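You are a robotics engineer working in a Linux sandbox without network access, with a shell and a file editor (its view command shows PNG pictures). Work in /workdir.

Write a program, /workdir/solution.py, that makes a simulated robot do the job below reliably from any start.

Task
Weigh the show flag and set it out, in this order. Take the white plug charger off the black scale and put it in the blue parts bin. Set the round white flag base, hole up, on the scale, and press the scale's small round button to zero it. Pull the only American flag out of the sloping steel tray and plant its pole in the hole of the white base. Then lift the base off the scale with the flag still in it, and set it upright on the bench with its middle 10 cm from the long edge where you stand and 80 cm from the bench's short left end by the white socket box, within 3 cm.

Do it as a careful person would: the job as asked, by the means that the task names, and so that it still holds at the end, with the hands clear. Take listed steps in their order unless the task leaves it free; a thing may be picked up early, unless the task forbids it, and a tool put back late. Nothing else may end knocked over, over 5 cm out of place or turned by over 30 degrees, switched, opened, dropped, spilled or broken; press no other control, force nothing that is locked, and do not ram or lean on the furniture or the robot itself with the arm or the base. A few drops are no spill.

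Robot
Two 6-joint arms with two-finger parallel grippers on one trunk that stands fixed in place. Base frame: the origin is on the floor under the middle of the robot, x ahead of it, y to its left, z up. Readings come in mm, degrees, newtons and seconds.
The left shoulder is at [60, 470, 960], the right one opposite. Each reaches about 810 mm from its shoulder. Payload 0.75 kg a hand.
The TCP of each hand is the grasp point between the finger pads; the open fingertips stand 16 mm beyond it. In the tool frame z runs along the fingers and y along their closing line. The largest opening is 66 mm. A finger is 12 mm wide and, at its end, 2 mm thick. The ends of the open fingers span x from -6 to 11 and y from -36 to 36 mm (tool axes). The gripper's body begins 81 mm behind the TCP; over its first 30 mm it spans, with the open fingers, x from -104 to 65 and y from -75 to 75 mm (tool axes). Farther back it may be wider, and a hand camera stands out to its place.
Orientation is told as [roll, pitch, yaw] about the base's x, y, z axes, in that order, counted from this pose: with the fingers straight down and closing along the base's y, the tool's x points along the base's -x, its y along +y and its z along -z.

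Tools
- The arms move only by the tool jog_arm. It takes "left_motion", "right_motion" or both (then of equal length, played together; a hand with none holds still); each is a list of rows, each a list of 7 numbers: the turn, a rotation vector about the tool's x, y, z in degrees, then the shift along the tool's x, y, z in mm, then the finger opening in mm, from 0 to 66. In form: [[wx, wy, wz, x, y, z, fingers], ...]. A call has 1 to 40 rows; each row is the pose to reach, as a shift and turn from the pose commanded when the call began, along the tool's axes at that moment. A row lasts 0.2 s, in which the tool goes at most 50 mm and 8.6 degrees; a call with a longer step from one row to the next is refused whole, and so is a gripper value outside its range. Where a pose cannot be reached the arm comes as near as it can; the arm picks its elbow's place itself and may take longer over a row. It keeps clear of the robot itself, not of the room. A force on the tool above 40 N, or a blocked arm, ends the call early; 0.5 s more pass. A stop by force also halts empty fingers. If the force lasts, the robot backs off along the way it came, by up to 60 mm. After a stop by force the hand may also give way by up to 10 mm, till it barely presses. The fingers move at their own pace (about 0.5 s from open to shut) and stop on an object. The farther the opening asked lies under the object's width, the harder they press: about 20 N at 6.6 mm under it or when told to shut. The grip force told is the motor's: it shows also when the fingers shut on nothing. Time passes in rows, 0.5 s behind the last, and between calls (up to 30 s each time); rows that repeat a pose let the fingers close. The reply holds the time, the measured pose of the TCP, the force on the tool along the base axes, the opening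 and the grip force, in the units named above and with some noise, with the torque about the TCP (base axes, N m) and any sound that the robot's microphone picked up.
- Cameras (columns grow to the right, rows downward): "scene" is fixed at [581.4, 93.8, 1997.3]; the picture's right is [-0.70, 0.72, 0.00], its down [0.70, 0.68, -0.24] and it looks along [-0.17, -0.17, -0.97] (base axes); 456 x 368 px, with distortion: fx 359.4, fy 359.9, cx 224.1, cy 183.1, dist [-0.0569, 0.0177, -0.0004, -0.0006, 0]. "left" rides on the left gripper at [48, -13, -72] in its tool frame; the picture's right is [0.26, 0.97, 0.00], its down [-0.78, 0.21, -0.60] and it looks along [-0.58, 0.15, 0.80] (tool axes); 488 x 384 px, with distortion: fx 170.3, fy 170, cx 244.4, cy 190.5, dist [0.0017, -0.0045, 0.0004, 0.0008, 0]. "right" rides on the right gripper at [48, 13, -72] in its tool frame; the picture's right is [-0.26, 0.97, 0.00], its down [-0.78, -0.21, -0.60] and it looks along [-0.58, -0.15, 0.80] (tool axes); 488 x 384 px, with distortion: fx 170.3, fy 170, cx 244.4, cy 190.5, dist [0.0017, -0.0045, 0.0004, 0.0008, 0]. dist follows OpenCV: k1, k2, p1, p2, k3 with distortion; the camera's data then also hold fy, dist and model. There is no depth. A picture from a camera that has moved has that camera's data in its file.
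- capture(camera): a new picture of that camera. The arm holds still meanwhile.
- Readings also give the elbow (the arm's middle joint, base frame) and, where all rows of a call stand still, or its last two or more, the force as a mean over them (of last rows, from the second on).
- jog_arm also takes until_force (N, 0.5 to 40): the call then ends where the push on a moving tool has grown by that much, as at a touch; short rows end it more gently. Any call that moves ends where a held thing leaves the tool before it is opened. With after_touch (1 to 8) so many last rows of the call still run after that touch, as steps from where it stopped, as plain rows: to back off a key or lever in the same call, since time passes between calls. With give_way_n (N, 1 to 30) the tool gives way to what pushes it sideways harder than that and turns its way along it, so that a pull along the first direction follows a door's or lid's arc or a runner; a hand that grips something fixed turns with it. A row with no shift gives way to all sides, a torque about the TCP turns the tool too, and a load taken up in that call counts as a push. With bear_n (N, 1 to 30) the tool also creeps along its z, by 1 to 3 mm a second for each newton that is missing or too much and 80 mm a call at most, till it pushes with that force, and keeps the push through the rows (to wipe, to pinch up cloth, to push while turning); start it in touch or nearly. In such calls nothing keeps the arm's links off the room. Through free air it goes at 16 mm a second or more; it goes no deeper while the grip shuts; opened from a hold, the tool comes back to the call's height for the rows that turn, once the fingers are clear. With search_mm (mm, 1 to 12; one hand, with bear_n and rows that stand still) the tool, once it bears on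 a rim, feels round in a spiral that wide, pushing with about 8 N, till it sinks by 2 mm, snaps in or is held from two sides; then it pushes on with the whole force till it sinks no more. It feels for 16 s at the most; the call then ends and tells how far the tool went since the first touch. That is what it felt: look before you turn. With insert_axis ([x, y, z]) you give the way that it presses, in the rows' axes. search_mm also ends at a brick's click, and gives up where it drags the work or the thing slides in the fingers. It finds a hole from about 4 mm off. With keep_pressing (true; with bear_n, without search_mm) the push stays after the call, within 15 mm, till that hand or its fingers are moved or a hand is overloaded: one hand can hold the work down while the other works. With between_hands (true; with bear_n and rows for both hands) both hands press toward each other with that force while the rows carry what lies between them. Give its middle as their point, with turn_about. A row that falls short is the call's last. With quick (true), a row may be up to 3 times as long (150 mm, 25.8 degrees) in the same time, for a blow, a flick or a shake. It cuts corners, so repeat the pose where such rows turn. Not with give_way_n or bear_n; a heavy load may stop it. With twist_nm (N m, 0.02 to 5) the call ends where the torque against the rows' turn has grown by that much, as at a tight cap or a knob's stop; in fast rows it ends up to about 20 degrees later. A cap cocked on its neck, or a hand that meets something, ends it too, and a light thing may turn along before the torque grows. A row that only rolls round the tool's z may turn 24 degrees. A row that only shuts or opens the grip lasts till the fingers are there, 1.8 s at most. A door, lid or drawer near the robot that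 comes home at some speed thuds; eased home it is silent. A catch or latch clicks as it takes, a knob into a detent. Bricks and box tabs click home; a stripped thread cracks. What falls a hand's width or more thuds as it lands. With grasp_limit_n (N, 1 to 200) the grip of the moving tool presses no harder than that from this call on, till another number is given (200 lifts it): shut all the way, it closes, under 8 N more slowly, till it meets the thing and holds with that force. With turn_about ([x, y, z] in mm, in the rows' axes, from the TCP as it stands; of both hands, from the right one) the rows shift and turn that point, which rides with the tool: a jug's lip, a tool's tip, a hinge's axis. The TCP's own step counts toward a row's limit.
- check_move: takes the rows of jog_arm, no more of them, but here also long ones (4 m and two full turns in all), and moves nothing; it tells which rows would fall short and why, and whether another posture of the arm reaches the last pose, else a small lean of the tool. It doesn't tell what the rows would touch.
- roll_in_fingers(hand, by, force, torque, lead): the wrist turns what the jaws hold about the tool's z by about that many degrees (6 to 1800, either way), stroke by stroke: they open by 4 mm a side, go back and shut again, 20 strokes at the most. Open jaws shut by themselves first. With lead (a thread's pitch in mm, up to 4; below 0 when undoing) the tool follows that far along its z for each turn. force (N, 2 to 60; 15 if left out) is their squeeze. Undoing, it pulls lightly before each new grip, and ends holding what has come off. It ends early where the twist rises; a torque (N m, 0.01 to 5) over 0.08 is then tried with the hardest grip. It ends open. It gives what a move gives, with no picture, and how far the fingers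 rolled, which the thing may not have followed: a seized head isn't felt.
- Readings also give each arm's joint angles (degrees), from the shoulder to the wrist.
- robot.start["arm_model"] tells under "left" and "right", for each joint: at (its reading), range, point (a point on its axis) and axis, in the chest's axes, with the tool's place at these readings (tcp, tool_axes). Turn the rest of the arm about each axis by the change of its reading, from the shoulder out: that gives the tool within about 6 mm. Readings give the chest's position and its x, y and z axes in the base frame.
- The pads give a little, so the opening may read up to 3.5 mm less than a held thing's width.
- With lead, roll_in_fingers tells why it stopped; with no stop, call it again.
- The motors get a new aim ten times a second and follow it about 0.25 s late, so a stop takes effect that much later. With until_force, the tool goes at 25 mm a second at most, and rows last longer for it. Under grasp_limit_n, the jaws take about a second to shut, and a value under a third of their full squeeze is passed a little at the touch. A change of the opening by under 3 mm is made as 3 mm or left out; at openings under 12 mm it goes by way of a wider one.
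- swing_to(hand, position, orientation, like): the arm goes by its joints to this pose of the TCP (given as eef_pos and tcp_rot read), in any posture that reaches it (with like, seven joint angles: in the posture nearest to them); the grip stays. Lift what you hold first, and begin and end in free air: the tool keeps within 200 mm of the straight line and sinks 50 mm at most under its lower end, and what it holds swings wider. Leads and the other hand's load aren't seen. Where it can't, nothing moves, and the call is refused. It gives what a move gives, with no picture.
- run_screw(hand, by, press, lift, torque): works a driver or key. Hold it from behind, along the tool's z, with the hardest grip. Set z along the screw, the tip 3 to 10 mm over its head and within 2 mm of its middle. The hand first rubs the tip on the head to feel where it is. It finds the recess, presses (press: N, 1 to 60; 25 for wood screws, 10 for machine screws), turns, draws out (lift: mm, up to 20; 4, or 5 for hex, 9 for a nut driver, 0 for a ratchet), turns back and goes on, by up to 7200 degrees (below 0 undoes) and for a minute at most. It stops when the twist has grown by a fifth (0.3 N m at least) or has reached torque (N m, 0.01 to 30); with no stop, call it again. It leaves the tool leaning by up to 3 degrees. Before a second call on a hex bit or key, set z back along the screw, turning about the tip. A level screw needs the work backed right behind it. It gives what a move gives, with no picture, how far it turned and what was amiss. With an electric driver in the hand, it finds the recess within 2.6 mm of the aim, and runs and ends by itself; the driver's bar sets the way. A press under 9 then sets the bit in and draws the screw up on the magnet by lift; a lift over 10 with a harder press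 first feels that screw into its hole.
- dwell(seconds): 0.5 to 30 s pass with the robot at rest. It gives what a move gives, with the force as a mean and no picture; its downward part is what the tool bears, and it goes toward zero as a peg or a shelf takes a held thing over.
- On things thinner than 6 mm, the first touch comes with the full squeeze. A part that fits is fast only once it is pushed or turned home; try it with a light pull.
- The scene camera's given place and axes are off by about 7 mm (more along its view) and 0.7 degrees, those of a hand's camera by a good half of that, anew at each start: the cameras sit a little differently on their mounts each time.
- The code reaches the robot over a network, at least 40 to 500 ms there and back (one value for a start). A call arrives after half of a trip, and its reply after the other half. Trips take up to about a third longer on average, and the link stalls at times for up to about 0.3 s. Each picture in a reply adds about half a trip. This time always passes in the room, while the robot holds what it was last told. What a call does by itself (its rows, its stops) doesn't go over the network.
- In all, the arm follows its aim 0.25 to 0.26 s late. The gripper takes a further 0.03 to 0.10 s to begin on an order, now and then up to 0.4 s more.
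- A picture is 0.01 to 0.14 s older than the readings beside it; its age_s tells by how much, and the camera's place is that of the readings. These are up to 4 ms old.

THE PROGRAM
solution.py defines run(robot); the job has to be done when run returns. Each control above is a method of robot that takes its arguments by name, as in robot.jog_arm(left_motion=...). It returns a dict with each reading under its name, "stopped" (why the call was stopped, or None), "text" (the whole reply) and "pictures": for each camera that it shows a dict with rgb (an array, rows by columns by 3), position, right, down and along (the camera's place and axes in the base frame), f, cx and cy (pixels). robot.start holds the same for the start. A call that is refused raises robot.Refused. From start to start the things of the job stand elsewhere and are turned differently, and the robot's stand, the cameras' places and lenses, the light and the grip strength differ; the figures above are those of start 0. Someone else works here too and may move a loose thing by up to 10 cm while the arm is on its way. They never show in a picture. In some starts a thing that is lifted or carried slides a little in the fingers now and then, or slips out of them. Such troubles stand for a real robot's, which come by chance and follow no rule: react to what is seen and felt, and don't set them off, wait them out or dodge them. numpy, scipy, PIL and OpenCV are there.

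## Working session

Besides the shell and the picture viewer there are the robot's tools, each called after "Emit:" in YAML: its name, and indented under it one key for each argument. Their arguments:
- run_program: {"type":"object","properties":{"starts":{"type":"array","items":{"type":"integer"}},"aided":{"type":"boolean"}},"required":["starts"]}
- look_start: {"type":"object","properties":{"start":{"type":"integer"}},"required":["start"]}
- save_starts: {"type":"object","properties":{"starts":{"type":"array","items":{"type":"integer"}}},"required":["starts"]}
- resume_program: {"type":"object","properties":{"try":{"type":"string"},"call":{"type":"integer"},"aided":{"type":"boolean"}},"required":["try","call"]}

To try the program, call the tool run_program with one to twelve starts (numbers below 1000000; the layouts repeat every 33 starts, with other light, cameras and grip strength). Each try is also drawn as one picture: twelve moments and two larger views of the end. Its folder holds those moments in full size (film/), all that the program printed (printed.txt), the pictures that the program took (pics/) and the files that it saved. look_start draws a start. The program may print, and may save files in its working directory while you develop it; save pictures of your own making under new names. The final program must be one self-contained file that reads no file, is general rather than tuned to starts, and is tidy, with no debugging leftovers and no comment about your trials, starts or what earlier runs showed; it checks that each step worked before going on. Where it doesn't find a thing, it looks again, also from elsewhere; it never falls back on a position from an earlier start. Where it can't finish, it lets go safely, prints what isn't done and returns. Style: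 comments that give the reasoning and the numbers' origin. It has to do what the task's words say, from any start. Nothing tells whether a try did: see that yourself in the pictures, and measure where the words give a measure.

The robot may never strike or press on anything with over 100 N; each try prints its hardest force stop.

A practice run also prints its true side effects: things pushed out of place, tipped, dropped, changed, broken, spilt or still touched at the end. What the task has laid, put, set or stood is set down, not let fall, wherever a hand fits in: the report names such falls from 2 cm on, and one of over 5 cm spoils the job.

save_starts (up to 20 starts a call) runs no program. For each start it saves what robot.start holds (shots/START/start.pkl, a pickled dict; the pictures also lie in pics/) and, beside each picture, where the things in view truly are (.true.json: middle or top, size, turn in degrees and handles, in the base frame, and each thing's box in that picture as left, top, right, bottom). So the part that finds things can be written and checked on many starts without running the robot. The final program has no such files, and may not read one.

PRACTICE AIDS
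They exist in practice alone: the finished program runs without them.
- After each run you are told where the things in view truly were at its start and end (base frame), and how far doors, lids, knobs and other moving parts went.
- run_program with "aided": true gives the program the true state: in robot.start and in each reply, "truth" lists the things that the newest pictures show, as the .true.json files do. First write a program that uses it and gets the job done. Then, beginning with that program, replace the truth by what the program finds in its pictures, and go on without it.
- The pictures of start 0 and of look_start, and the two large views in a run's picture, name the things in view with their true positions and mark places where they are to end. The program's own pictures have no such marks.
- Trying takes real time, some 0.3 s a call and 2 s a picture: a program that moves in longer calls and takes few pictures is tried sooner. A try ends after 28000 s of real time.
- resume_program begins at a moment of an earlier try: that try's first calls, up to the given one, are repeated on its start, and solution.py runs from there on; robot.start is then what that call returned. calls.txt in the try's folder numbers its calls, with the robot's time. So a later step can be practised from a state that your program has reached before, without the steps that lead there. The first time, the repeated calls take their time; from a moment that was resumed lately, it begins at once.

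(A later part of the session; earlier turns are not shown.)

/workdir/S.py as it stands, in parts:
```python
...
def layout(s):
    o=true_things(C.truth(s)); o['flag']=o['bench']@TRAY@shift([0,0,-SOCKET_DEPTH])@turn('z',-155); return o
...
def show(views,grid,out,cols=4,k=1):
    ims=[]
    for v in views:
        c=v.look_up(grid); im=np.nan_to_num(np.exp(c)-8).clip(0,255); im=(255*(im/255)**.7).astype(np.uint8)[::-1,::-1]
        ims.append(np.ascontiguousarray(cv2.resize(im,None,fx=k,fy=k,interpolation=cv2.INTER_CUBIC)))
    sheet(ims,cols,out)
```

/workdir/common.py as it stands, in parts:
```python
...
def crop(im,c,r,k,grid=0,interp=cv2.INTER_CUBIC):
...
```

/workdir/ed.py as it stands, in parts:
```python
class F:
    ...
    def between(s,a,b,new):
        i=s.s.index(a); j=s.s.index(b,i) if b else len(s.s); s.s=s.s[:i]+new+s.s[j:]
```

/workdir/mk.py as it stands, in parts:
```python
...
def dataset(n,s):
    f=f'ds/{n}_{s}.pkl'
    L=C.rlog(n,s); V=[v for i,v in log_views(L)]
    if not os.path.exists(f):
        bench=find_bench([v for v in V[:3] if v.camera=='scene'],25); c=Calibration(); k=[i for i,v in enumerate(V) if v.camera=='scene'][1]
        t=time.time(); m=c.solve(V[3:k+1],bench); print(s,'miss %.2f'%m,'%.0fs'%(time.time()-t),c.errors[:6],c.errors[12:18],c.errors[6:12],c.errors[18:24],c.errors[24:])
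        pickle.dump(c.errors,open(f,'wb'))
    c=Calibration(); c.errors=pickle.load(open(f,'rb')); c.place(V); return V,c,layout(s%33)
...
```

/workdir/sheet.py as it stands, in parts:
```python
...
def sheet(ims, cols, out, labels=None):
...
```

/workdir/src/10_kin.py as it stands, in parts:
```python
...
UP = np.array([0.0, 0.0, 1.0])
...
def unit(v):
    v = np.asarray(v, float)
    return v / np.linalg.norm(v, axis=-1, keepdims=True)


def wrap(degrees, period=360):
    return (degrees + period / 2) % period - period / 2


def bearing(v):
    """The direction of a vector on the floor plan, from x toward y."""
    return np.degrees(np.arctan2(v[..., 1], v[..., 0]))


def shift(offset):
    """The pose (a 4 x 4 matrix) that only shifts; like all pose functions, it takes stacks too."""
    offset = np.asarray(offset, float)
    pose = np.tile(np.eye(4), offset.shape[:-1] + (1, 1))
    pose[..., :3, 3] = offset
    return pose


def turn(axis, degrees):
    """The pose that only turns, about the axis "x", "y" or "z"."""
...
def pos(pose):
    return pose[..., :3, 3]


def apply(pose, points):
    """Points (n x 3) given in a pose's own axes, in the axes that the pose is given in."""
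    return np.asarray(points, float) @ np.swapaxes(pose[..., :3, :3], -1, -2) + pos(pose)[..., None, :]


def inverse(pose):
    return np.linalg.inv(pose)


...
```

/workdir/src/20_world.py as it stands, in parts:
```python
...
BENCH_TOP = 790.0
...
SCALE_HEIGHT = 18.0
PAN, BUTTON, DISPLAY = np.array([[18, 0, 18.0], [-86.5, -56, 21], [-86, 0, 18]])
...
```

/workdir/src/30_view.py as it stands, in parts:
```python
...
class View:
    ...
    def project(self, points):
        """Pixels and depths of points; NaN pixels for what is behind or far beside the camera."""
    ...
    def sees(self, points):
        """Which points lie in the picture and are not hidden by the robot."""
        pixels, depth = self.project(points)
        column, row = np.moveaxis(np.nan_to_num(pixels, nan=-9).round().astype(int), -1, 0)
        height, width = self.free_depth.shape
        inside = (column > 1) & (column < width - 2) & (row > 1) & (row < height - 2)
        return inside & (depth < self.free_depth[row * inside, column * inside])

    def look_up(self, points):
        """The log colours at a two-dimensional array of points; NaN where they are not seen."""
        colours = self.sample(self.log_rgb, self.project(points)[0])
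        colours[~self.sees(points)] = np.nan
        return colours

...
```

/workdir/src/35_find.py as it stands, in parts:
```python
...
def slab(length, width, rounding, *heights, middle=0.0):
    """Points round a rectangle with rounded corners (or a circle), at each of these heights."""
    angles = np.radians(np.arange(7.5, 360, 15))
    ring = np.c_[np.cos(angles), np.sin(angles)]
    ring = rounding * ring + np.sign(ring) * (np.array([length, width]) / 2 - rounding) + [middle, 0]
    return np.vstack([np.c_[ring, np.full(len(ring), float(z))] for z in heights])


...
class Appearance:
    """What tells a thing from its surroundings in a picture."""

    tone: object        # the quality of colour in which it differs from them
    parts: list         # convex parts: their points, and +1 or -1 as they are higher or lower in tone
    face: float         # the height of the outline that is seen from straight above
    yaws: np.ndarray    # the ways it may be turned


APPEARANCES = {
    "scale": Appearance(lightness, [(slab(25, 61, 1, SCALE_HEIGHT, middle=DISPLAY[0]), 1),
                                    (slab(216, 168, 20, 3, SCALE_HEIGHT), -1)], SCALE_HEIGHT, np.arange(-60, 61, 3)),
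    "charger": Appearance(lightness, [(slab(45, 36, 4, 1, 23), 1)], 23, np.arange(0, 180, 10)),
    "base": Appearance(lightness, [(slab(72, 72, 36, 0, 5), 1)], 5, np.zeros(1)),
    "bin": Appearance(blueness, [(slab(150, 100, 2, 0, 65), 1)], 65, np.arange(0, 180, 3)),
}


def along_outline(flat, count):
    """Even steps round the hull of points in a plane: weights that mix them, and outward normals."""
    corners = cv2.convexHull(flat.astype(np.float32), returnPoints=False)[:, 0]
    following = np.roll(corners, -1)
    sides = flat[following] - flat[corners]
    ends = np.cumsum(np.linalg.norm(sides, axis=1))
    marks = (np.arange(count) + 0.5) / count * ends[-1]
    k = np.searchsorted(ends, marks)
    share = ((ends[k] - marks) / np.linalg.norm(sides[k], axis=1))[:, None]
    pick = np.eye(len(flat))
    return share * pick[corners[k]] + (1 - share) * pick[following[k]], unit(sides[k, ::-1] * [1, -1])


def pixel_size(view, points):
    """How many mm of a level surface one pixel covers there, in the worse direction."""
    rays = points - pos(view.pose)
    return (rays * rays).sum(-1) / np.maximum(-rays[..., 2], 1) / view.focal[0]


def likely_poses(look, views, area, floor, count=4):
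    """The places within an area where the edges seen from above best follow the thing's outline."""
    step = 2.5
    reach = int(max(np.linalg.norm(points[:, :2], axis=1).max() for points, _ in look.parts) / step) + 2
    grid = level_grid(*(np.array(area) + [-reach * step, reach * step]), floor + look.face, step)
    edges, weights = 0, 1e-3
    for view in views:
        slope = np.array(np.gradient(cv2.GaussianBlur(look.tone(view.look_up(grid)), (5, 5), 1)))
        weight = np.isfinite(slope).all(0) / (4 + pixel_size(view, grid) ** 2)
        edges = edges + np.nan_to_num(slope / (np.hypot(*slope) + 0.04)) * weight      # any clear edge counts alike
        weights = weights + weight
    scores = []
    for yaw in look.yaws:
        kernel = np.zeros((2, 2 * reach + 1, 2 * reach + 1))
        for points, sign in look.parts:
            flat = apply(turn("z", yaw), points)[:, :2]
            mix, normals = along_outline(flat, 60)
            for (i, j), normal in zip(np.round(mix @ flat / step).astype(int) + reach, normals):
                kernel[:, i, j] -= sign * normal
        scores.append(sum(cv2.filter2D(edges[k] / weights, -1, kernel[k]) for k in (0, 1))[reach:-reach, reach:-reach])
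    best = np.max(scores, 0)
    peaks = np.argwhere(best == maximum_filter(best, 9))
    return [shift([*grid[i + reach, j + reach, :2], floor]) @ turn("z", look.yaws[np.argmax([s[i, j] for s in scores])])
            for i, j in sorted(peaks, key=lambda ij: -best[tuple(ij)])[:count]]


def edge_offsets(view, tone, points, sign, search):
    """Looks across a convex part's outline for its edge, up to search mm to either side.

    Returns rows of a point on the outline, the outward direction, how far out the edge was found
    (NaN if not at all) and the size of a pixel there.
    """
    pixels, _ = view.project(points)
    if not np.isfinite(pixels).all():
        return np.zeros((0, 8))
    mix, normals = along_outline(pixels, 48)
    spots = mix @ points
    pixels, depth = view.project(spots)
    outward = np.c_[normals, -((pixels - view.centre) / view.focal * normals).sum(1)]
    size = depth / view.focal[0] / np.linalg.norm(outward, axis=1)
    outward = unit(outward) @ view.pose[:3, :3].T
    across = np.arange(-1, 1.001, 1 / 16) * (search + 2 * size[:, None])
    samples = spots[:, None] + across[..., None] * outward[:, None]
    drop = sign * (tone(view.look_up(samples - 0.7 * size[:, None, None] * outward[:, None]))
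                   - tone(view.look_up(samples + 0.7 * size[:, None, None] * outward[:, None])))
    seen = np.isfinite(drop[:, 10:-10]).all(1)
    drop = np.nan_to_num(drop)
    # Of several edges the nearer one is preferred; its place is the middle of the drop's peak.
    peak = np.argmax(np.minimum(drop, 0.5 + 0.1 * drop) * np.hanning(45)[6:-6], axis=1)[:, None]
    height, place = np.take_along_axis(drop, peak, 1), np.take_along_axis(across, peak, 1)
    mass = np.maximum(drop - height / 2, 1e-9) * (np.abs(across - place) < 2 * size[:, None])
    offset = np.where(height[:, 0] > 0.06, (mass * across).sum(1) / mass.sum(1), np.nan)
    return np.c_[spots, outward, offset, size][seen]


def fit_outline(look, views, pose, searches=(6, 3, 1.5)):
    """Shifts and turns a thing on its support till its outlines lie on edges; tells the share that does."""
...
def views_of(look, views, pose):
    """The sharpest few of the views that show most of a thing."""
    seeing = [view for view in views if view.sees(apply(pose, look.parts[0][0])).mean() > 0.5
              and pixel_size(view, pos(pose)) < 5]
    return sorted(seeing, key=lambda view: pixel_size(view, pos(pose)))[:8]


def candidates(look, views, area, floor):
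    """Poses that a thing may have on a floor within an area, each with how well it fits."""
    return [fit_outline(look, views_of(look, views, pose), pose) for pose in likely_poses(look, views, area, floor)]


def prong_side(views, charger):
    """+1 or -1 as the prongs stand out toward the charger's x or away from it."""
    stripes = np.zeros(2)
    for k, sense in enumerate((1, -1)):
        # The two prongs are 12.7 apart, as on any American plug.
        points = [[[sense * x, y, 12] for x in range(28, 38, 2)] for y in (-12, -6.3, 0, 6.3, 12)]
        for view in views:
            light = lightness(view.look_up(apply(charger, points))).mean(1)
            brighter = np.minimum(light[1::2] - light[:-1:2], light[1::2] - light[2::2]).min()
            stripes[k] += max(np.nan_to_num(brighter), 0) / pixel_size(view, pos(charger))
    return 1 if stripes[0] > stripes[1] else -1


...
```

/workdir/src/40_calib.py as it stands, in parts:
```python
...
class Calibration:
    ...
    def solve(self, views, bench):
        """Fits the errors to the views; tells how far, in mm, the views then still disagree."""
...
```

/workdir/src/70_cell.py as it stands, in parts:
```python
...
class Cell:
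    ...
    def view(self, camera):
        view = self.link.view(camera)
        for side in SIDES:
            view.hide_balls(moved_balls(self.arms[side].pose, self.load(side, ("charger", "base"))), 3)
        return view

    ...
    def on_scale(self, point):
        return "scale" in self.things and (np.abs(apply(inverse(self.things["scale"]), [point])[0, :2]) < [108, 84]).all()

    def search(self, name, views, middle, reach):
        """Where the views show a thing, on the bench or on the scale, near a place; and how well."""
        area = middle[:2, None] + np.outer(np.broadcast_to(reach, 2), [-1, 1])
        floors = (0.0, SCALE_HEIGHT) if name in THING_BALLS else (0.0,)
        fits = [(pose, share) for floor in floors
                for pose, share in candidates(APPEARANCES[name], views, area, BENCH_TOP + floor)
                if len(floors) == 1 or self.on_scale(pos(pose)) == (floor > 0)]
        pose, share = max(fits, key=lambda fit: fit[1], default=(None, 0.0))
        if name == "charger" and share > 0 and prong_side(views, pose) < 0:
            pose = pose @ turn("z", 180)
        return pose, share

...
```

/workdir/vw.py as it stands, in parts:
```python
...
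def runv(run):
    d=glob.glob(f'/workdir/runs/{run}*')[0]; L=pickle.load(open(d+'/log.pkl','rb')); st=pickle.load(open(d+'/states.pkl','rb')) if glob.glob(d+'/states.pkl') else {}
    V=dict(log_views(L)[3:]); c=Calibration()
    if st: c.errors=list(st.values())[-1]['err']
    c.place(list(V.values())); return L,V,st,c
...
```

```bash
cd /workdir && cat build.py dev/log.py dev/state.py dev/t4.py S.py vw.py mk.py ed.py
```

```text
import glob, sys
src=''.join(open(f).read() for f in sorted(glob.glob('/workdir/src/[0-9]*.py')))
for extra in sys.argv[1:]:
    src+='\n\n'+open(f'/workdir/dev/{extra}.py').read()
open('/workdir/solution.py','w').write(src.rstrip()+'\n')
import pickle as _pk, traceback as _tb, time as _tm
class _Logger:
    def __init__(s, robot):
        s._r = robot; s.start = robot.start; s.Refused = robot.Refused; s.log = [('start', None, robot.start)]; s.marks=[]
    def __getattr__(s, name):
        def f(**k):
            r = getattr(s._r, name)(**k); s.log.append((name, k, r))
            if r.get('stopped'): print('   [%d] STOP' % (len(s.log)-1), r['stopped'][:110])
            for line in r.get('text', '').split('\n'):
                if line.split(':')[0].replace('left', '').replace('right', '') not in ('t', '_eef_pos', '_tcp_rot', '_ft_force', '_wrist_torque', '_finger_gap', '_gripper_force', '_joint angles', '_elbow', 'chest position', 'chest axes', " joints allow a turn about the tool's z of", '') and name != 'capture':
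                    if not line.startswith(('stops so far', 'stopped in', 'left_mean', 'right_mean')): print('   [%d] %s' % (len(s.log)-1, line[:200]))
            return r
        return f
_run = run
def run(robot):
    np.set_printoptions(precision=2, suppress=True, linewidth=200)
    p = _Logger(robot); t0=_tm.process_time()
    try: _run(p)
    except Exception: _tb.print_exc(file=__import__('sys').stdout)
    finally:
        print('calls', len(p.log)-1, 'pics', sum(n=='capture' for n,_,_ in p.log), 'cpu %.0f' % (_tm.process_time()-t0))
        _pk.dump(p.log, open('log.pkl', 'wb'))
def _state(job):
    return dict(err=job.link.calibration.errors.copy(), bench=job.bench, things=dict(job.things), held={s: dict(h) for s, h in job.held.items()},
                arms={s: (a.gap, a.command, a.command_known, a.lag_trim.copy()) for s, a in job.arms.items()},
                extra={k: v for k, v in vars(job).items() if isinstance(v, (int, float, bool, str, set, tuple))})
def _restore(job, run, key):
    import pickle
    st = pickle.load(open(f'/workdir/runs/{run}/states.pkl', 'rb'))[key]
    job.link.calibration.errors = st['err']; job.bench = st['bench']; job.things = st['things']; job.held = st['held']; vars(job).update(st['extra'])
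    for s, a in job.arms.items(): a.gap, a.command, a.command_known, a.lag_trim = st['arms'][s]
_STATES = {}
def _mark(job, name):
    import pickle
    n = len(job.link.robot.log) - 1
    _STATES[name] = _STATES[n] = _state(job); pickle.dump(_STATES, open('states.pkl', 'wb'))
    print('== [%d] %s' % (n, name), {k: pos(v).round().astype(int).tolist() for k, v in job.things.items() if k != 'cloth'})
def run(robot):
    job = Job(robot)
    for step in (job.survey, job.charger_to_bin, job.base_to_scale):
        persist(job, step); _mark(job, step.__name__)
"""dev: load the source parts into one namespace"""
import glob
for _f in sorted(glob.glob('/workdir/src/[0-9]*.py')):
    exec(compile(open(_f).read(),_f,'exec'))
import common as C, pickle, time
from sheet import sheet
np.set_printoptions(precision=2,suppress=True,linewidth=200)
def true_things(T):
    """poses of the things from a truth dict name->entry"""
    o={}
    if 'demo bench' in T:
        b=T['demo bench']['top']; o['bench']=shift([b[0]-375,b[1]+685,790.])
    if 'kitchen scale pan' in T:
        t=T['kitchen scale pan']; o['scale']=shift([*t['top'][:2],790])@turn('z',t['yaw']+90)@shift([-18,0,0])
    if 'plug charger' in T:
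        t=T['plug charger']; o['charger']=shift(np.array(t['centre'])-[0,0,12])@turn('z',t['yaw'])@shift([-8.5,0,0])
    if 'flag desk stand' in T:
        t=T['flag desk stand']; o['base']=shift(np.array(t['centre'])-[0,0,16])
    if 'parts bin' in T:
        t=T['parts bin']; o['bin']=shift([*t['centre'][:2],790])@turn('z',t['yaw']+90)
    return o
def layout(s):
    o=true_things(C.truth(s)); o['flag']=o['bench']@TRAY@shift([0,0,-SOCKET_DEPTH])@turn('z',-155); return o
def log_views(L):
    """(index, View) of all pictures in a log"""
    last=L[0][2]; V=[(0,View(c,p,last)) for c,p in last['pictures'].items()]
    for i,(nm,k,r) in enumerate(L[1:],1):
        if nm=='capture': V.append((i,View(k['camera'],r['pictures'][k['camera']],last)))
        elif 'left_eef_pos' in r: last=r
    return V
def tdict(r):
    T={}
    for t in r.get('truth',[]):
        if t['name']=='flag cloth' and t['centre'][2]<1000: continue
        T.setdefault(t['name'],t)
    return T
def show(views,grid,out,cols=4,k=1):
    ims=[]
    for v in views:
        c=v.look_up(grid); im=np.nan_to_num(np.exp(c)-8).clip(0,255); im=(255*(im/255)**.7).astype(np.uint8)[::-1,::-1]
        ims.append(np.ascontiguousarray(cv2.resize(im,None,fx=k,fy=k,interpolation=cv2.INTER_CUBIC)))
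    sheet(ims,cols,out)
from S import *
import sys,glob
def runv(run):
    d=glob.glob(f'/workdir/runs/{run}*')[0]; L=pickle.load(open(d+'/log.pkl','rb')); st=pickle.load(open(d+'/states.pkl','rb')) if glob.glob(d+'/states.pkl') else {}
    V=dict(log_views(L)[3:]); c=Calibration()
    if st: c.errors=list(st.values())[-1]['err']
    c.place(list(V.values())); return L,V,st,c
if __name__=='__main__':
    L,V,st,c=runv(sys.argv[1]); a,b=int(sys.argv[2]),int(sys.argv[3]); ks=[k for k in V if a<=k<=b]
    sheet([V[k].rgb for k in ks],4,'v/a.png',['%d %s'%(k,V[k].camera) for k in ks])
from S import *
import sys,os
def dataset(n,s):
    f=f'ds/{n}_{s}.pkl'
    L=C.rlog(n,s); V=[v for i,v in log_views(L)]
    if not os.path.exists(f):
        bench=find_bench([v for v in V[:3] if v.camera=='scene'],25); c=Calibration(); k=[i for i,v in enumerate(V) if v.camera=='scene'][1]
        t=time.time(); m=c.solve(V[3:k+1],bench); print(s,'miss %.2f'%m,'%.0fs'%(time.time()-t),c.errors[:6],c.errors[12:18],c.errors[6:12],c.errors[18:24],c.errors[24:])
        pickle.dump(c.errors,open(f,'wb'))
    c=Calibration(); c.errors=pickle.load(open(f,'rb')); c.place(V); return V,c,layout(s%33)
if __name__=='__main__':
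    os.makedirs('ds',exist_ok=True)
    for s in sys.argv[2:]: dataset(int(sys.argv[1]),int(s))
class F:
    def __init__(s,p): s.p='/workdir/src/'+p; s.s=open(s.p).read()
    def __enter__(s): return s
    def __exit__(s,t,*a):
        if t is None: open(s.p,'w').write(s.s)
    def __call__(s,a,b):
        assert s.s.count(a)==1,(s.s.count(a),a)
        s.s=s.s.replace(a,b)
    def between(s,a,b,new):
        i=s.s.index(a); j=s.s.index(b,i) if b else len(s.s); s.s=s.s[:i]+new+s.s[j:]
```

View /workdir/start0/pics/000_scene.png

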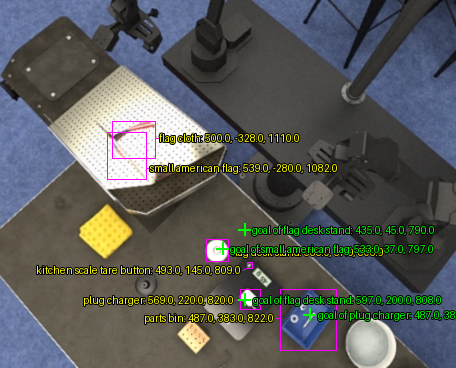

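```bash
cd /workdir && ls runs runs/011_start1 | head -60; cat runs/011_start1/printed.txt | head -40; cat td.py tg.py common.py sheet.py
```

```text
runs:
002_start1
004_start0
005_start1
006_start1
007_start1
008_start0
008_start2
009_start2
010_start0
010_start11
010_start2
010_start20
010_start23
010_start9
011_start1

runs/011_start1:
calls.txt
film
film.png
log.pkl
pics
printed.txt
solution.py
states.pkl
== [60] survey {'scale': [491, 63, 790], 'charger': [481, 74, 808], 'base': [555, -129, 790], 'bin': [433, 215, 790], 'pole': [538, -449, 947]}
   [61] left_mean force: [3.16, 1.0, 2.63]
   [61] right_mean force: [0.64, -0.43, 0.47]
   [67] left_mean force: [-11.96, 10.65, 2.45]
   [67] right_mean force: [0.22, -0.34, 0.19]
   [75] left_mean force: [1.95, -1.32, 4.96]
   [75] right_mean force: [0.33, -0.31, 0.53]
== [78] charger_to_bin {'scale': [491, 63, 790], 'base': [555, -129, 790], 'bin': [434, 214, 790], 'pole': [538, -449, 947]}
   [80] left_mean force: [6.05, 2.81, 9.52]
   [80] right_mean force: [0.47, -0.1, 0.26]
   [87] left_mean force: [2.66, 2.28, 1.41]
   [87] right_mean force: [-13.14, -12.36, 5.08]
Trying again: the scale has been moved.
   [92] left_mean force: [2.19, -1.07, 0.78]
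   [92] right_mean force: [-16.08, -24.42, 0.93]
   [94] heard: click
   [99] left_mean force: [1.88, -1.41, 0.33]
   [99] right_mean force: [-5.43, -9.15, 19.69]
   [103] left_mean force: [1.16, -0.31, 0.69]
   [103] right_mean force: [7.78, 0.29, 10.11]
Trying again: the base has been moved.
   [106] left_mean force: [-7.83, 10.47, 1.9]
   [106] right_mean force: [5.98, -0.02, 5.5]
   [107] left_mean force: [-7.07, 9.63, 2.02]
   [107] right_mean force: [4.97, -1.87, 5.17]
   [108] left_mean force: [-6.9, 8.69, 1.75]
   [108] right_mean force: [4.56, -2.77, 4.73]
   [114] left_mean force: [-9.24, 14.03, 2.28]
   [114] right_mean force: [3.94, -0.32, 3.47]
   [126] left_mean force: [1.13, 3.2, 20.6]
   [126] right_mean force: [2.71, -0.39, 1.55]
== [128] base_to_scale {'scale': [403, 187, 790], 'bin': [434, 214, 790], 'pole': [538, -449, 947], 'base': [434, 181, 810]}
calls 128 pics 36 cpu 19
from mk import *
for s in [0,2,9,11,20,23]:
    V,c,o=dataset(10,s); x,y,_=pos(o['bench']); V=V[3:24]
    area=(x+20,x+400),(y-960,y-320); out=[]
    for name in APPEARANCES:
        t=time.time(); fl=BENCH_TOP+(18 if name=='charger' else 0)
        look=APPEARANCES[name]; qs=[]
        for pose in likely_poses(look,V,area,fl):
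            seeing = [view for view in V if view.sees(apply(pose, look.parts[0][0])).mean() > 0.5]
            qs.append(fit_outline(look, sorted(seeing, key=lambda view: pixel_size(view, pos(pose)))[:8], pose))
        p,q=max(qs,key=lambda f:f[1]); d=inverse(o[name])@p
        print(s,name,(pos(p)-pos(o[name]))[:2],'%.1f'%wrap(bearing(d[:3,0]),180),np.array([f[1] for f in qs]),'%.1fs'%(time.time()-t))
from vw import *
L,V,st,c=runv('011_start1'); o=st['survey']['things']; ims=[]
def draw(v,pose,pts,k=3,r=None,lines=()):
    P=v.project(apply(pose,pts))[0]; ctr=P.mean(0).round(); r=r or int(np.abs(P-ctr).max()*1.15+3); k=max(1,240//r)
    cr=C.crop((255*(v.rgb/255.)**.7).astype(np.uint8),ctr,r,k); Q=((P-[int(ctr[0])-r,int(ctr[1])-r])*k+(k-1)/2)
    h=cv2.convexHull(Q.astype(np.float32))
    cv2.polylines(cr,[np.round(h*8).astype(np.int32)],True,(255,0,0),1,cv2.LINE_AA,3); return cv2.resize(cr,(480,480))
b=o['bin']; print(bearing(b[:3,0]))
if b[0,0]<0: b=b@turn('z',180)
pts=np.array([[x,s*y,z] for x,y,z in [(75,50,65),(-52,50,65),(-75,50,40),(-70,45,0),(70,45,0)] for s in (-1,1)])
vs=views_of(APPEARANCES['bin'],[v for k,v in V.items() if k<80],b)
for v in vs[:6]: ims.append(draw(v,b,pts))
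ims.append(draw(V[63],st[78]['things'].get('charger',o['charger']),APPEARANCES['charger'].parts[0][0]))
ims.append(draw(V[83],o['base'],APPEARANCES['base'].parts[0][0]))
sheet(ims,4,'v/a.png')
import pickle, json, cv2, numpy as np
from sheet import sheet
def load(s): return pickle.load(open(f'/workdir/shots/{s}/start.pkl','rb'))
def truth(s):
    T={}
    for c in ['scene','left','right']:
        for t in json.load(open(f'/workdir/shots/{s}/pics/000_{c}.true.json'))['things']:
            if t['name']=='flag cloth' and t['centre'][2]<1000: continue
            T.setdefault(t['name'],t)
    return T
def corner(s):
    b=truth(s)['demo bench']['top']; return np.array([b[0]-370,b[1]+680,790.])
def KD(p): return np.array([[p['f'],0,p['cx']],[0,p['fy'],p['cy']],[0,0,1.]]),np.array(p['dist'],float)
def Rc(p):
    R=np.array([p['right'],p['down'],p['along']],float); u,_,v=np.linalg.svd(R); return u@v
def proj(p,X):
    K,D=KD(p); Xc=(np.asarray(X,float).reshape(-1,3)-p['position'])@Rc(p).T
    return cv2.projectPoints(Xc,np.zeros(3),np.zeros(3),K,D)[0].reshape(-1,2)
def ray(p,uv):
    K,D=KD(p); n=cv2.undistortPoints(np.asarray(uv,float).reshape(-1,1,2),K,D).reshape(-1,2)
    d=np.c_[n,np.ones(len(n))]@Rc(p); return d/np.linalg.norm(d,axis=1)[:,None]
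def crop(im,c,r,k,grid=0,interp=cv2.INTER_CUBIC):
    x0,y0=int(c[0])-r,int(c[1])-r
    M=np.array([[k,0,-x0*k+(k-1)/2],[0,k,-y0*k+(k-1)/2]],float)
    o=cv2.warpAffine(im,M,(2*r*k,2*r*k),flags=interp)
    if grid:
        for x in range((x0//grid+1)*grid,x0+2*r,grid):
            X=int((x-x0)*k+(k-1)/2); cv2.line(o,(X,0),(X,8),(0,255,0),1); cv2.putText(o,str(x),(X+2,30),0,0.4,(0,255,0),1)
        for y in range((y0//grid+1)*grid,y0+2*r,grid):
            Y=int((y-y0)*k+(k-1)/2); cv2.line(o,(0,Y),(8,Y),(0,255,0),1); cv2.putText(o,str(y),(10,Y+4),0,0.4,(0,255,0),1)
    return o
import glob
def runlog(n):
    d=glob.glob(f'/workdir/runs/{n:03d}_*')[0]
    return pickle.load(open(d+'/log.pkl','rb'))
def ortho(p,x0,x1,y0,y1,res,z=790.,img=None):
    xs=np.arange(x0,x1,res); ys=np.arange(y0,y1,res)
    X,Y=np.meshgrid(xs,ys,indexing='ij')
    P=np.stack([X,Y,np.full_like(X,z,dtype=float)],-1)
    C=(P-p['position'])@Rc(p).T
    ok=C[...,2]>10; zz=np.where(ok,C[...,2],1)
    x=C[...,0]/zz;y=C[...,1]/zz; r2=x*x+y*y; k1,k2,p1,p2,k3=p['dist']
    ok&=r2<4
    f=1+k1*r2+k2*r2*r2
    u=(x*f+2*p1*x*y+p2*(r2+2*x*x))*p['f']+p['cx']; v=(y*f+p1*(r2+2*y*y)+2*p2*x*y)*p['fy']+p['cy']
    u[~ok]=-10
    return cv2.remap(p['rgb'] if img is None else img,u.astype(np.float32),v.astype(np.float32),cv2.INTER_CUBIC)
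def plot(series,out,w=620,h=300,cols=3,titles=None):
    ims=[]
    for k,ss in enumerate(series):
        im=np.full((h,w,3),255,np.uint8); A=np.concatenate([np.asarray(s,float) for s in ss]); lo,hi=A.min(),A.max(); hi+=1e-6
        for s,c in zip(ss,[(255,0,0),(0,0,255),(0,160,0),(0,0,0)]):
            s=np.asarray(s,float); P=np.c_[np.linspace(45,w-5,len(s)),h-10-(s-lo)/(hi-lo)*(h-30)].astype(np.int32)
            cv2.polylines(im,[P],False,c,1,cv2.LINE_AA)
            for q in P: cv2.circle(im,tuple(map(int,q)),1,c,-1)
        for v in np.linspace(lo,hi,6): cv2.putText(im,'%.2f'%v,(0,int(h-8-(v-lo)/(hi-lo)*(h-30))),0,0.38,(0,0,0),1)
        if titles: cv2.putText(im,str(titles[k]),(w//2,14),0,0.5,(0,0,0),1)
        ims.append(im)
    sheet(ims,cols,out)
def rlog(n,s): return pickle.load(open(f'/workdir/runs/{n:03d}_start{s}/log.pkl','rb'))
import pickle, sys, cv2, numpy as np
def sheet(ims, cols, out, labels=None):
    h=max(i.shape[0] for i in ims); w=max(i.shape[1] for i in ims)
    rows=(len(ims)+cols-1)//cols
    S=np.zeros((rows*h,cols*w,3),np.uint8)
    for k,im in enumerate(ims):
        im=im.copy()
        if im.ndim==2: im=np.dstack([im]*3)
        if labels: cv2.putText(im,str(labels[k]),(4,16),0,0.55,(255,255,0),2)
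        S[k//cols*h:k//cols*h+im.shape[0],k%cols*w:k%cols*w+im.shape[1]]=im
    cv2.imwrite(out,S[...,::-1])
if __name__=='__main__':
    cam=sys.argv[1]; ss=[int(a) for a in sys.argv[3:]]
    sheet([pickle.load(open(f'shots/{s}/start.pkl','rb'))['pictures'][cam]['rgb'] for s in ss],4,sys.argv[2],ss)
```

```bash
cd /workdir && export OMP_NUM_THREADS=1 && cat > tg.py <<'E'
from vw import *
L,V,st,c=runv('011_start1'); o=st['survey']['things']; ims=[]
def draw(v,pose,pts,k=3,r=None,lines=()):
    P=v.project(apply(pose,pts))[0]
    if not np.isfinite(P).all(): return None
    ctr=P.mean(0).round(); r=r or int(np.abs(P-ctr).max()*1.15+3); k=max(1,240//r)
    cr=C.crop((255*(v.rgb/255.)**.7).astype(np.uint8),ctr,r,k); Q=((P-[int(ctr[0])-r,int(ctr[1])-r])*k+(k-1)/2)
    for q in Q: cv2.circle(cr,np.round(q*8).astype(int).tolist(),12,(255,0,0),-1,cv2.LINE_AA,3)
    return cv2.resize(cr,(400,400))
b=o['bin']; print(bearing(b[:3,0]))
if b[0,0]<0: b=b@turn('z',180)
pts=np.array([[x,s*y,z] for x,y,z in [(75,50,65),(-52,50,65),(-75,50,40),(-70,45,0),(70,45,0)] for s in (-1,1)])
vs=views_of(APPEARANCES['bin'],[v for k,v in V.items() if k<80],b)
for v in vs[:8]: ims.append(draw(v,b,pts))
sheet([i for i in ims if i is not None],4,'v/a.png')
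E
python tg.py
```

```text
-0.39102262037370494
```

View /workdir/v/a.png

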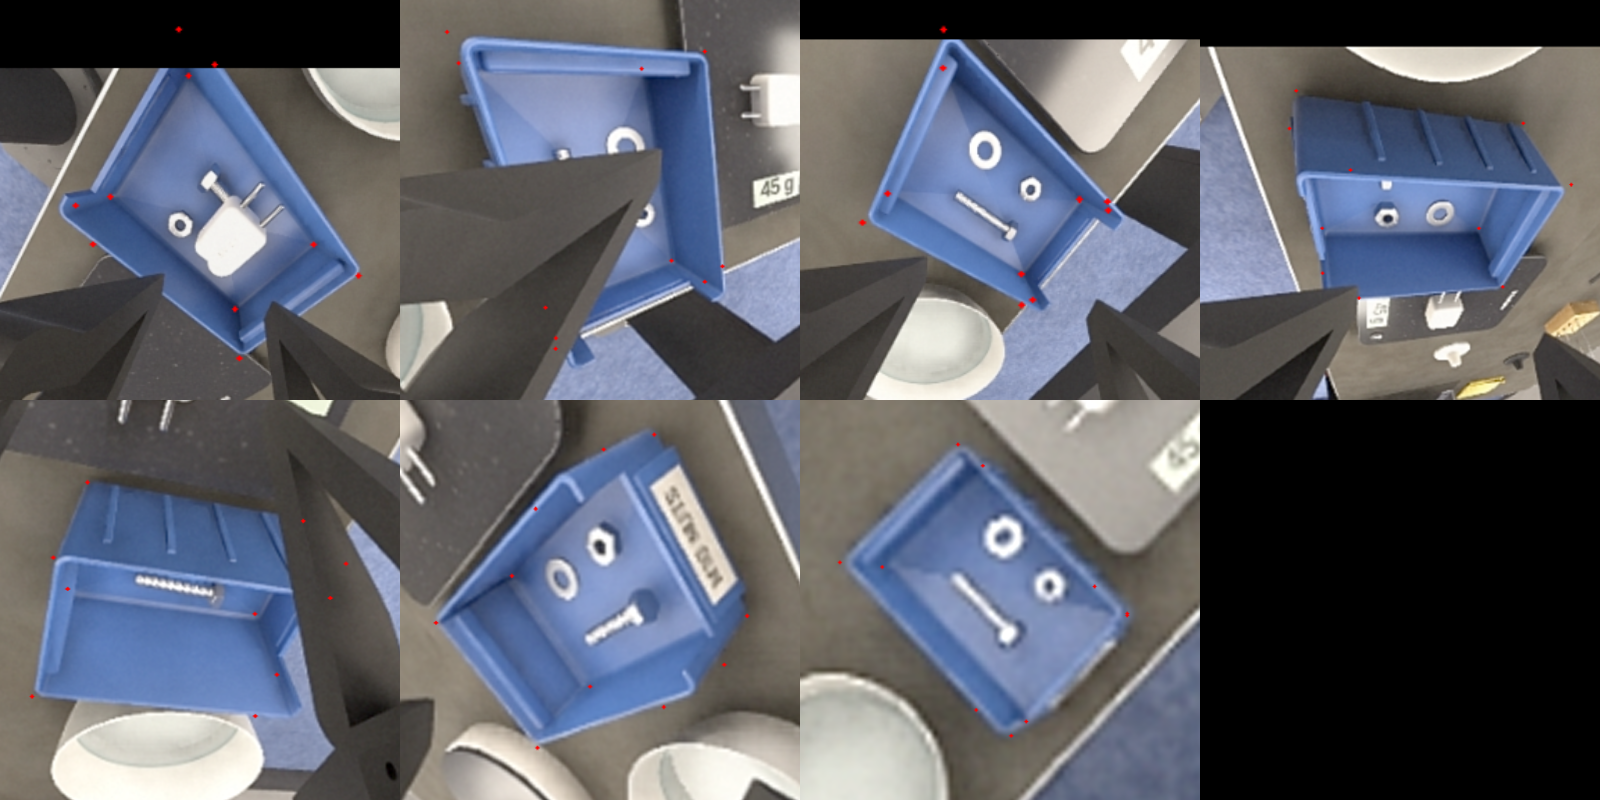

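```bash
cd /workdir && export OMP_NUM_THREADS=1 && cat > tbin.py <<'E'
from mk import *
from vw import runv
D=[]
for s in [0,2,9,11,20,23]:
    V,c,o=dataset(10,s); V=V[3:24]; D.append((V,o['bin']))
L,V,st,c=runv('011_start1'); D.append(([v for k,v in V.items() if k<60],layout(1)['bin']))
def model(p):
    xb,xf,hw,H,xf2,zf2,hw2,xb0,xf0,hw0,r=p
    top=slab(xb-xf,2*hw,r,H,middle=(xb+xf)/2)
    pts=np.vstack([top,[[x,s*y,z] for x,y,z in [(xf2,hw2,zf2),(xb0,hw0,0),(xf0,hw0,0)] for s in (-1,1)]])
    return Appearance(blueness,[(pts,1)],H,np.arange(0,360,3))
p=np.array([73,-68,49,62,-75,35,47,70,-70,45,4.])
E=[]
for V,b in D:
    look=model(p); vs=views_of(look,V,b)
    f=[fit_outline(look,vs,b@turn('z',a),(10,6,3,1.5)) for a in (0,180)]
    print([round(x[1],2) for x in f]); E.append((vs,max(f,key=lambda x:x[1])[0]))
def score(p):
    look=model(p); return np.mean([fit_outline(look,vs,b,(3,1.5))[1] for vs,b in E])
best=score(p)
for step in (4,2,2,1):
    for k in range(len(p)):
        for sg in (1,-1):
            while True:
                q=p.copy(); q[k]+=sg*step
                if q[-1]<0.5: break
                s=score(q)
                if s>best+1e-3: best,p=s,q
                else: break
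    print(step,round(best,3),p,flush=True)
print([round(fit_outline(model(p),vs,b,(3,1.5))[1],2) for vs,b in E])
E
time python tbin.py
```

```text
[0.74, 0.58]
[0.58, 0.55]
[0.7, 0.61]
[0.69, 0.62]
[0.7, 0.54]
[0.69, 0.55]
[0.6, 0.56]
4 0.682 [ 73. -68.  49.  62. -75.  31.  47.  66. -66.  45.   4.]
2 0.712 [ 73. -70.  49.  64. -75.  29.  47.  66. -68.  45.   6.]
2 0.712 [ 73. -70.  49.  64. -75.  29.  47.  66. -68.  45.   6.]
1 0.714 [ 73. -70.  49.  64. -75.  29.  47.  67. -68.  45.   6.]
[0.72, 0.61, 0.88, 0.73, 0.67, 0.7, 0.69]
real	0m12.957s
user	0m10.812s
sys	0m0.724s
```

```bash
cd /workdir && export OMP_NUM_THREADS=1 && cat >> tbin.py <<'E'
E
python - <<'E'
src=open('tbin.py').read().split('def score')[0]
exec(src)
for a,b_,c_ in [(144,136,0),(145,136,0),(146,136,0),(146,140,0),(144,136,1),(146,136,1)]:
    pts=np.vstack([slab(a,98,6,64),slab(b_,90,2,0)]+([slab(150,94,2,29)] if c_ else []))
    look=Appearance(blueness,[(pts,1)],64,np.arange(0,180,3))
    print(a,b_,c_,[round(fit_outline(look,vs,b)[1],2) for vs,b in E])
E
```

```text
[0.74, 0.58]
[0.58, 0.55]
[0.7, 0.61]
[0.69, 0.62]
[0.7, 0.54]
[0.69, 0.55]
[0.6, 0.56]
144 136 0 [0.66, 0.53, 0.72, 0.6, 0.61, 0.67, 0.67]
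145 136 0 [0.63, 0.57, 0.71, 0.6, 0.63, 0.69, 0.68]
146 136 0 [0.68, 0.63, 0.67, 0.69, 0.65, 0.72, 0.55]
146 140 0 [0.72, 0.71, 0.75, 0.71, 0.71, 0.68, 0.63]
144 136 1 [0.76, 0.62, 0.8, 0.73, 0.66, 0.63, 0.63]
146 136 1 [0.73, 0.67, 0.77, 0.72, 0.69, 0.65, 0.62]
```

```bash
cd /workdir && export OMP_NUM_THREADS=1 && python - <<'E'
from ed import F
with F('35_find.py') as r:
    r.between('''    tone: object''','''def pixel_size''','''    tone: object        # the quality of colour in which it differs from them
    parts: list         # convex parts: their points, and +1 if they are higher in tone, 0 if either way
    face: float         # the height of the outline that is seen from straight above
    yaws: np.ndarray    # the ways it may be turned


APPEARANCES = {
    # The scale is black, but where it mirrors a lamp it is lighter than the bench.
    "scale": Appearance(lightness, [(slab(216, 168, 20, 3, SCALE_HEIGHT), 0),
                                    (slab(25, 61, 1, SCALE_HEIGHT, middle=DISPLAY[0]), 1)],
                        SCALE_HEIGHT, np.arange(-60, 61, 3)),
    "charger": Appearance(lightness, [(slab(45, 36, 4, 1, 23), 1)], 23, np.arange(0, 180, 10)),
    "base": Appearance(lightness, [(slab(72, 72, 36, 0, 5), 1)], 5, np.zeros(1)),
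    "bin": Appearance(blueness, [(np.vstack([slab(140, 90, 2, 0), slab(146, 98, 6, 64)]), 1)], 64, np.arange(0, 180, 3)),
}


def silhouette(points, eye, count):
    """Even steps round the outline of a convex part as an eye sees it, and the outward directions."""
    nearest = np.clip(eye, points.min(0), points.max(0)) - eye      # looking this way, all of it lies ahead
    axes = np.linalg.svd([nearest])[2]
    rays = (points - eye) @ axes.T
    corners = points[cv2.convexHull(np.float32(rays[:, 1:] / rays[:, :1]), returnPoints=False)[:, 0]]
    sides = np.roll(corners, -1, 0) - corners
    lengths = np.linalg.norm(sides, axis=1)
    marks = (np.arange(count) + 0.5) / count * lengths.sum()
    k = np.searchsorted(np.cumsum(lengths), marks)
    spots = corners[k] + sides[k] * (1 - (np.cumsum(lengths)[k] - marks) / lengths[k])[:, None]
    outward = unit(np.cross(sides[k], spots - eye))
    return spots, outward * np.sign((outward * (spots - points.mean(0))).sum(1))[:, None]


''')
    r('''            flat = apply(turn("z", yaw), points)[:, :2]
            mix, normals = along_outline(flat, 60)
            for (i, j), normal in zip(np.round(mix @ flat / step).astype(int) + reach, normals):
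                kernel[:, i, j] -= sign * normal
''','''            spots, outward = silhouette(apply(turn("z", yaw), points), 5000 * UP, 60)
            for (i, j), normal in zip(np.round(spots[:, :2] / step).astype(int) + reach, outward[:, :2]):
                kernel[:, i, j] -= (sign or -1) * normal
''')
    r.between('def edge_offsets','def prong_side','''def edge_offsets(view, tone, pose, points, sign, search):
    """Looks across a convex part's outline for its edge, up to search mm to either side.

    Returns rows of a point on the outline, the outward direction, how far out the edge was found
    (NaN if not at all) and the size of a pixel there; none for what the view does not show.
    """
    spots, outward = silhouette(points, pos(inverse(pose) @ view.pose), 48)
    spots, outward = apply(pose, spots), outward @ pose[:3, :3].T
    size = 1 / np.linalg.norm(view.project(spots + outward)[0] - view.project(spots)[0], axis=1)
    across = np.arange(-1, 1.001, 1 / 16) * (search + 2 * size[:, None])
    samples = spots[:, None] + across[..., None] * outward[:, None]
    drop = (tone(view.look_up(samples - 0.7 * size[:, None, None] * outward[:, None]))
            - tone(view.look_up(samples + 0.7 * size[:, None, None] * outward[:, None])))
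    seen = np.isfinite(drop[:, 10:-10]).all(1) & (size < 5)
    drop = np.nan_to_num(drop if sign else np.abs(drop))
    # Of several edges the nearer one is preferred; its place is the middle of the drop's peak.
    peak = np.argmax(np.minimum(drop, 0.5 + 0.1 * drop) * np.hanning(45)[6:-6], axis=1)[:, None]
    height, place = np.take_along_axis(drop, peak, 1), np.take_along_axis(across, peak, 1)
    mass = np.maximum(drop - height / 2, 1e-9) * (np.abs(across - place) < 2 * size[:, None]) + 1e-12
    offset = np.where(height[:, 0] > 0.06, (mass * across).sum(1) / mass.sum(1), np.nan)
    return np.c_[spots, outward, offset, size][seen]


def fit_outline(look, views, pose, searches=(6, 3, 1.5)):
    """Shifts and turns a thing on its support till its outlines lie on edges in the sharpest views.

    Also tells the share of the outline that then does, for its worst part; NaN if too little is in sight.
    """
    views = sorted((view for view in views if view.sees(apply(pose, look.parts[0][0])).mean() > 0.3),
                   key=lambda view: pixel_size(view, pos(pose)))[:8]
    for search in searches:
        parts = [np.vstack([np.zeros((0, 8))] + [edge_offsets(view, look.tone, pose, *part, search) for view in views])
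                 for part in look.parts]
        if min(map(len, parts)) < 20:
            return pose, np.nan
        spots, outward, offset, size = (np.vstack(parts)[:, k] for k in (slice(0, 3), slice(3, 6), 6, 7))
        # Unknowns: x, y, the turn (as mm at 50 mm), and how far blur and bloom widen every outline.
        effect = np.c_[outward[:, :2], np.cross(spots - pos(pose), outward)[:, 2] / 50, size]
        noise = np.hypot(0.5, 0.4 * size)
        change = np.zeros(4)
        for spread in np.geomspace(2 * search, 1.5, 6):
            miss = np.nan_to_num((offset - effect @ change) / noise, nan=np.inf)
            weight = 1 / noise ** 2 / (1 + (miss / spread) ** 2) ** 2
            change = np.linalg.solve(effect.T @ (effect * weight[:, None]) + np.diag([0.1, 0.1, 1, 5]),
                                     effect.T @ (weight * np.nan_to_num(offset)))
        pose = shift([*change[:2], 0]) @ pose @ turn("z", np.degrees(change[2] / 50) * (len(look.yaws) > 1))
    owner = np.repeat(np.arange(len(parts)), [len(part) for part in parts])
    return pose, (np.bincount(owner, (np.abs(miss) < 1.5) / noise ** 2) / np.bincount(owner, 1 / noise ** 2)).min()


''')
with F('70_cell.py') as r:
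    r('''        fits = [(pose, share) for floor in floors
                for pose, share in candidates(APPEARANCES[name], views, area, BENCH_TOP + floor)
                if len(floors) == 1 or self.on_scale(pos(pose)) == (floor > 0)]
''','''        fits = [fit_outline(APPEARANCES[name], views, pose) for floor in floors
                for pose in likely_poses(APPEARANCES[name], views, area, BENCH_TOP + floor)
                if len(floors) == 1 or self.on_scale(pos(pose)) == (floor > 0)]
        fits = [(pose, share) for pose, share in fits if share > 0]
''')
E
cat > td.py <<'E'
from mk import *
for s in [0,2,9,11,20,23]:
    V,c,o=dataset(10,s); x,y,_=pos(o['bench']); V=V[3:24]
    area=(x+20,x+400),(y-960,y-320); out=[]
    for name in APPEARANCES:
        t=time.time(); fl=BENCH_TOP+(18 if name=='charger' else 0)
        look=APPEARANCES[name]
        qs=[fit_outline(look,V,pose) for pose in likely_poses(look,V,area,fl)]
        p,q=max(qs,key=lambda f:np.nan_to_num(f[1])); d=inverse(o[name])@p
        one=np.array([fit_outline(look,[v],p)[1] for v in V])
        print(s,name,(pos(p)-pos(o[name]))[:2],'%.1f'%wrap(bearing(d[:3,0]),180),np.array([f[1] for f in qs]),'%.1fs'%(time.time()-t),'scene %.2f'%one[-1],'single',np.sort(one[np.isfinite(one)])[[0,1,2,-1]],np.isfinite(one).sum(), prong_side(V,p)*np.sign(d[0,0]) if name=='charger' else '')
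E
python td.py
```

```text
0 scale [-5.5   3.19] -0.0 [0.51 0.49 0.11 0.08] 1.4s scene 0.76 single [0.13 0.27 0.29 0.76] 16 
0 charger [-6.01  3.31] 1.3 [0.7  0.19 0.25 0.35] 0.5s scene 1.00 single [0.33 0.35 0.44 1.  ] 12 -1.0
0 base [-4.02  3.48] 0.0 [0.72 0.22 0.19 0.22] 0.4s scene 1.00 single [0.26 0.68 0.77 1.  ] 16 
0 bin [-7.37  4.79] 0.3 [0.58 0.43 0.22 0.25] 0.9s scene 0.85 single [0.52 0.66 0.69 1.  ] 17 
2 scale [-0.28 -1.62] -0.0 [0.57 0.52 0.2  0.14] 1.1s scene 0.67 single [0.31 0.36 0.47 0.86] 12 
2 charger [-0.27 -2.74] -0.5 [0.7  0.22 0.24 0.27] 0.5s scene 1.00 single [0.32 0.57 0.59 1.  ] 15 -1.0
2 base [ 0.59 -1.5 ] 0.0 [0.86 0.16 0.16 0.11] 0.4s scene 1.00 single [0.8  0.84 0.85 1.  ] 9 
2 bin [ 0.02 -0.61] 0.0 [0.66 0.22 0.27 0.13] 0.9s scene 0.81 single [0.69 0.71 0.74 0.92] 9 
9 scale [-4.21  3.56] 0.5 [0.57 0.57 0.13 0.18] 1.2s scene 0.66 single [0.3  0.42 0.44 0.67] 13 
9 charger [-3.86  1.6 ] 0.3 [0.68 0.21 0.25 0.17] 0.5s scene 0.98 single [0.45 0.77 0.78 0.98] 13 -1.0
9 base [-2.79  2.88] 0.0 [0.72 0.24 0.21 0.18] 0.4s scene 1.00 single [0.15 0.71 0.82 1.  ] 15 
9 bin [-5.68  4.35] -0.6 [0.71 0.51 0.31 0.36] 0.9s scene 0.98 single [0.65 0.68 0.75 0.98] 16 
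11 scale [-10.38  -1.1 ] -0.1 [0.56 0.55 0.31 0.21] 1.1s scene nan single [0.08 0.27 0.41 0.71] 12 
11 charger [-10.82  -2.64] -1.0 [0.75 0.18 0.27 0.26] 0.5s scene nan single [0.87 0.87 0.88 1.  ] 13 -1.0
11 base [-11.05  -1.79] 0.0 [0.84 0.22 0.18 0.2 ] 0.4s scene nan single [0.76 0.81 0.83 1.  ] 13 
11 bin [-10.36   0.06] -0.5 [0.71 0.33 0.3  0.25] 0.9s scene nan single [0.6  0.7  0.71 1.  ] 14 
20 scale [-1.61  7.88] 0.6 [0.57 0.26 0.17 0.17] 1.1s scene 0.62 single [0.   0.37 0.45 0.81] 16 
20 charger [-2.07  6.57] 0.7 [0.75 0.37 0.29 0.22] 0.5s scene 1.00 single [0.37 0.37 0.47 1.  ] 16 -1.0
20 base [1.24 7.02] 0.0 [0.86 0.27 0.17 0.25] 0.4s scene 1.00 single [0.74 0.83 0.87 1.  ] 13 
20 bin [-3.51  8.52] 1.1 [0.64 0.3  0.43 0.15] 0.9s scene 0.83 single [0.6  0.61 0.67 0.94] 13 
23 scale [-3.93 -1.6 ] -0.0 [0.59 0.66 0.22 0.24] 1.1s scene 0.60 single [0.41 0.41 0.44 0.82] 12 
23 charger [-3.63 -2.71] -0.3 [0.73 0.15 0.23 0.24] 0.6s scene 1.00 single [0.28 0.7  0.81 1.  ] 13 -1.0
23 base [-3.8  -1.98] 0.0 [0.72 0.17 0.18 0.18] 0.4s scene 1.00 single [0.76 0.8  0.83 1.  ] 11 
23 bin [-4.65 -0.67] -0.4 [0.67 0.27 0.21 0.34] 0.9s scene 0.96 single [0.64 0.71 0.74 0.96] 11 
```

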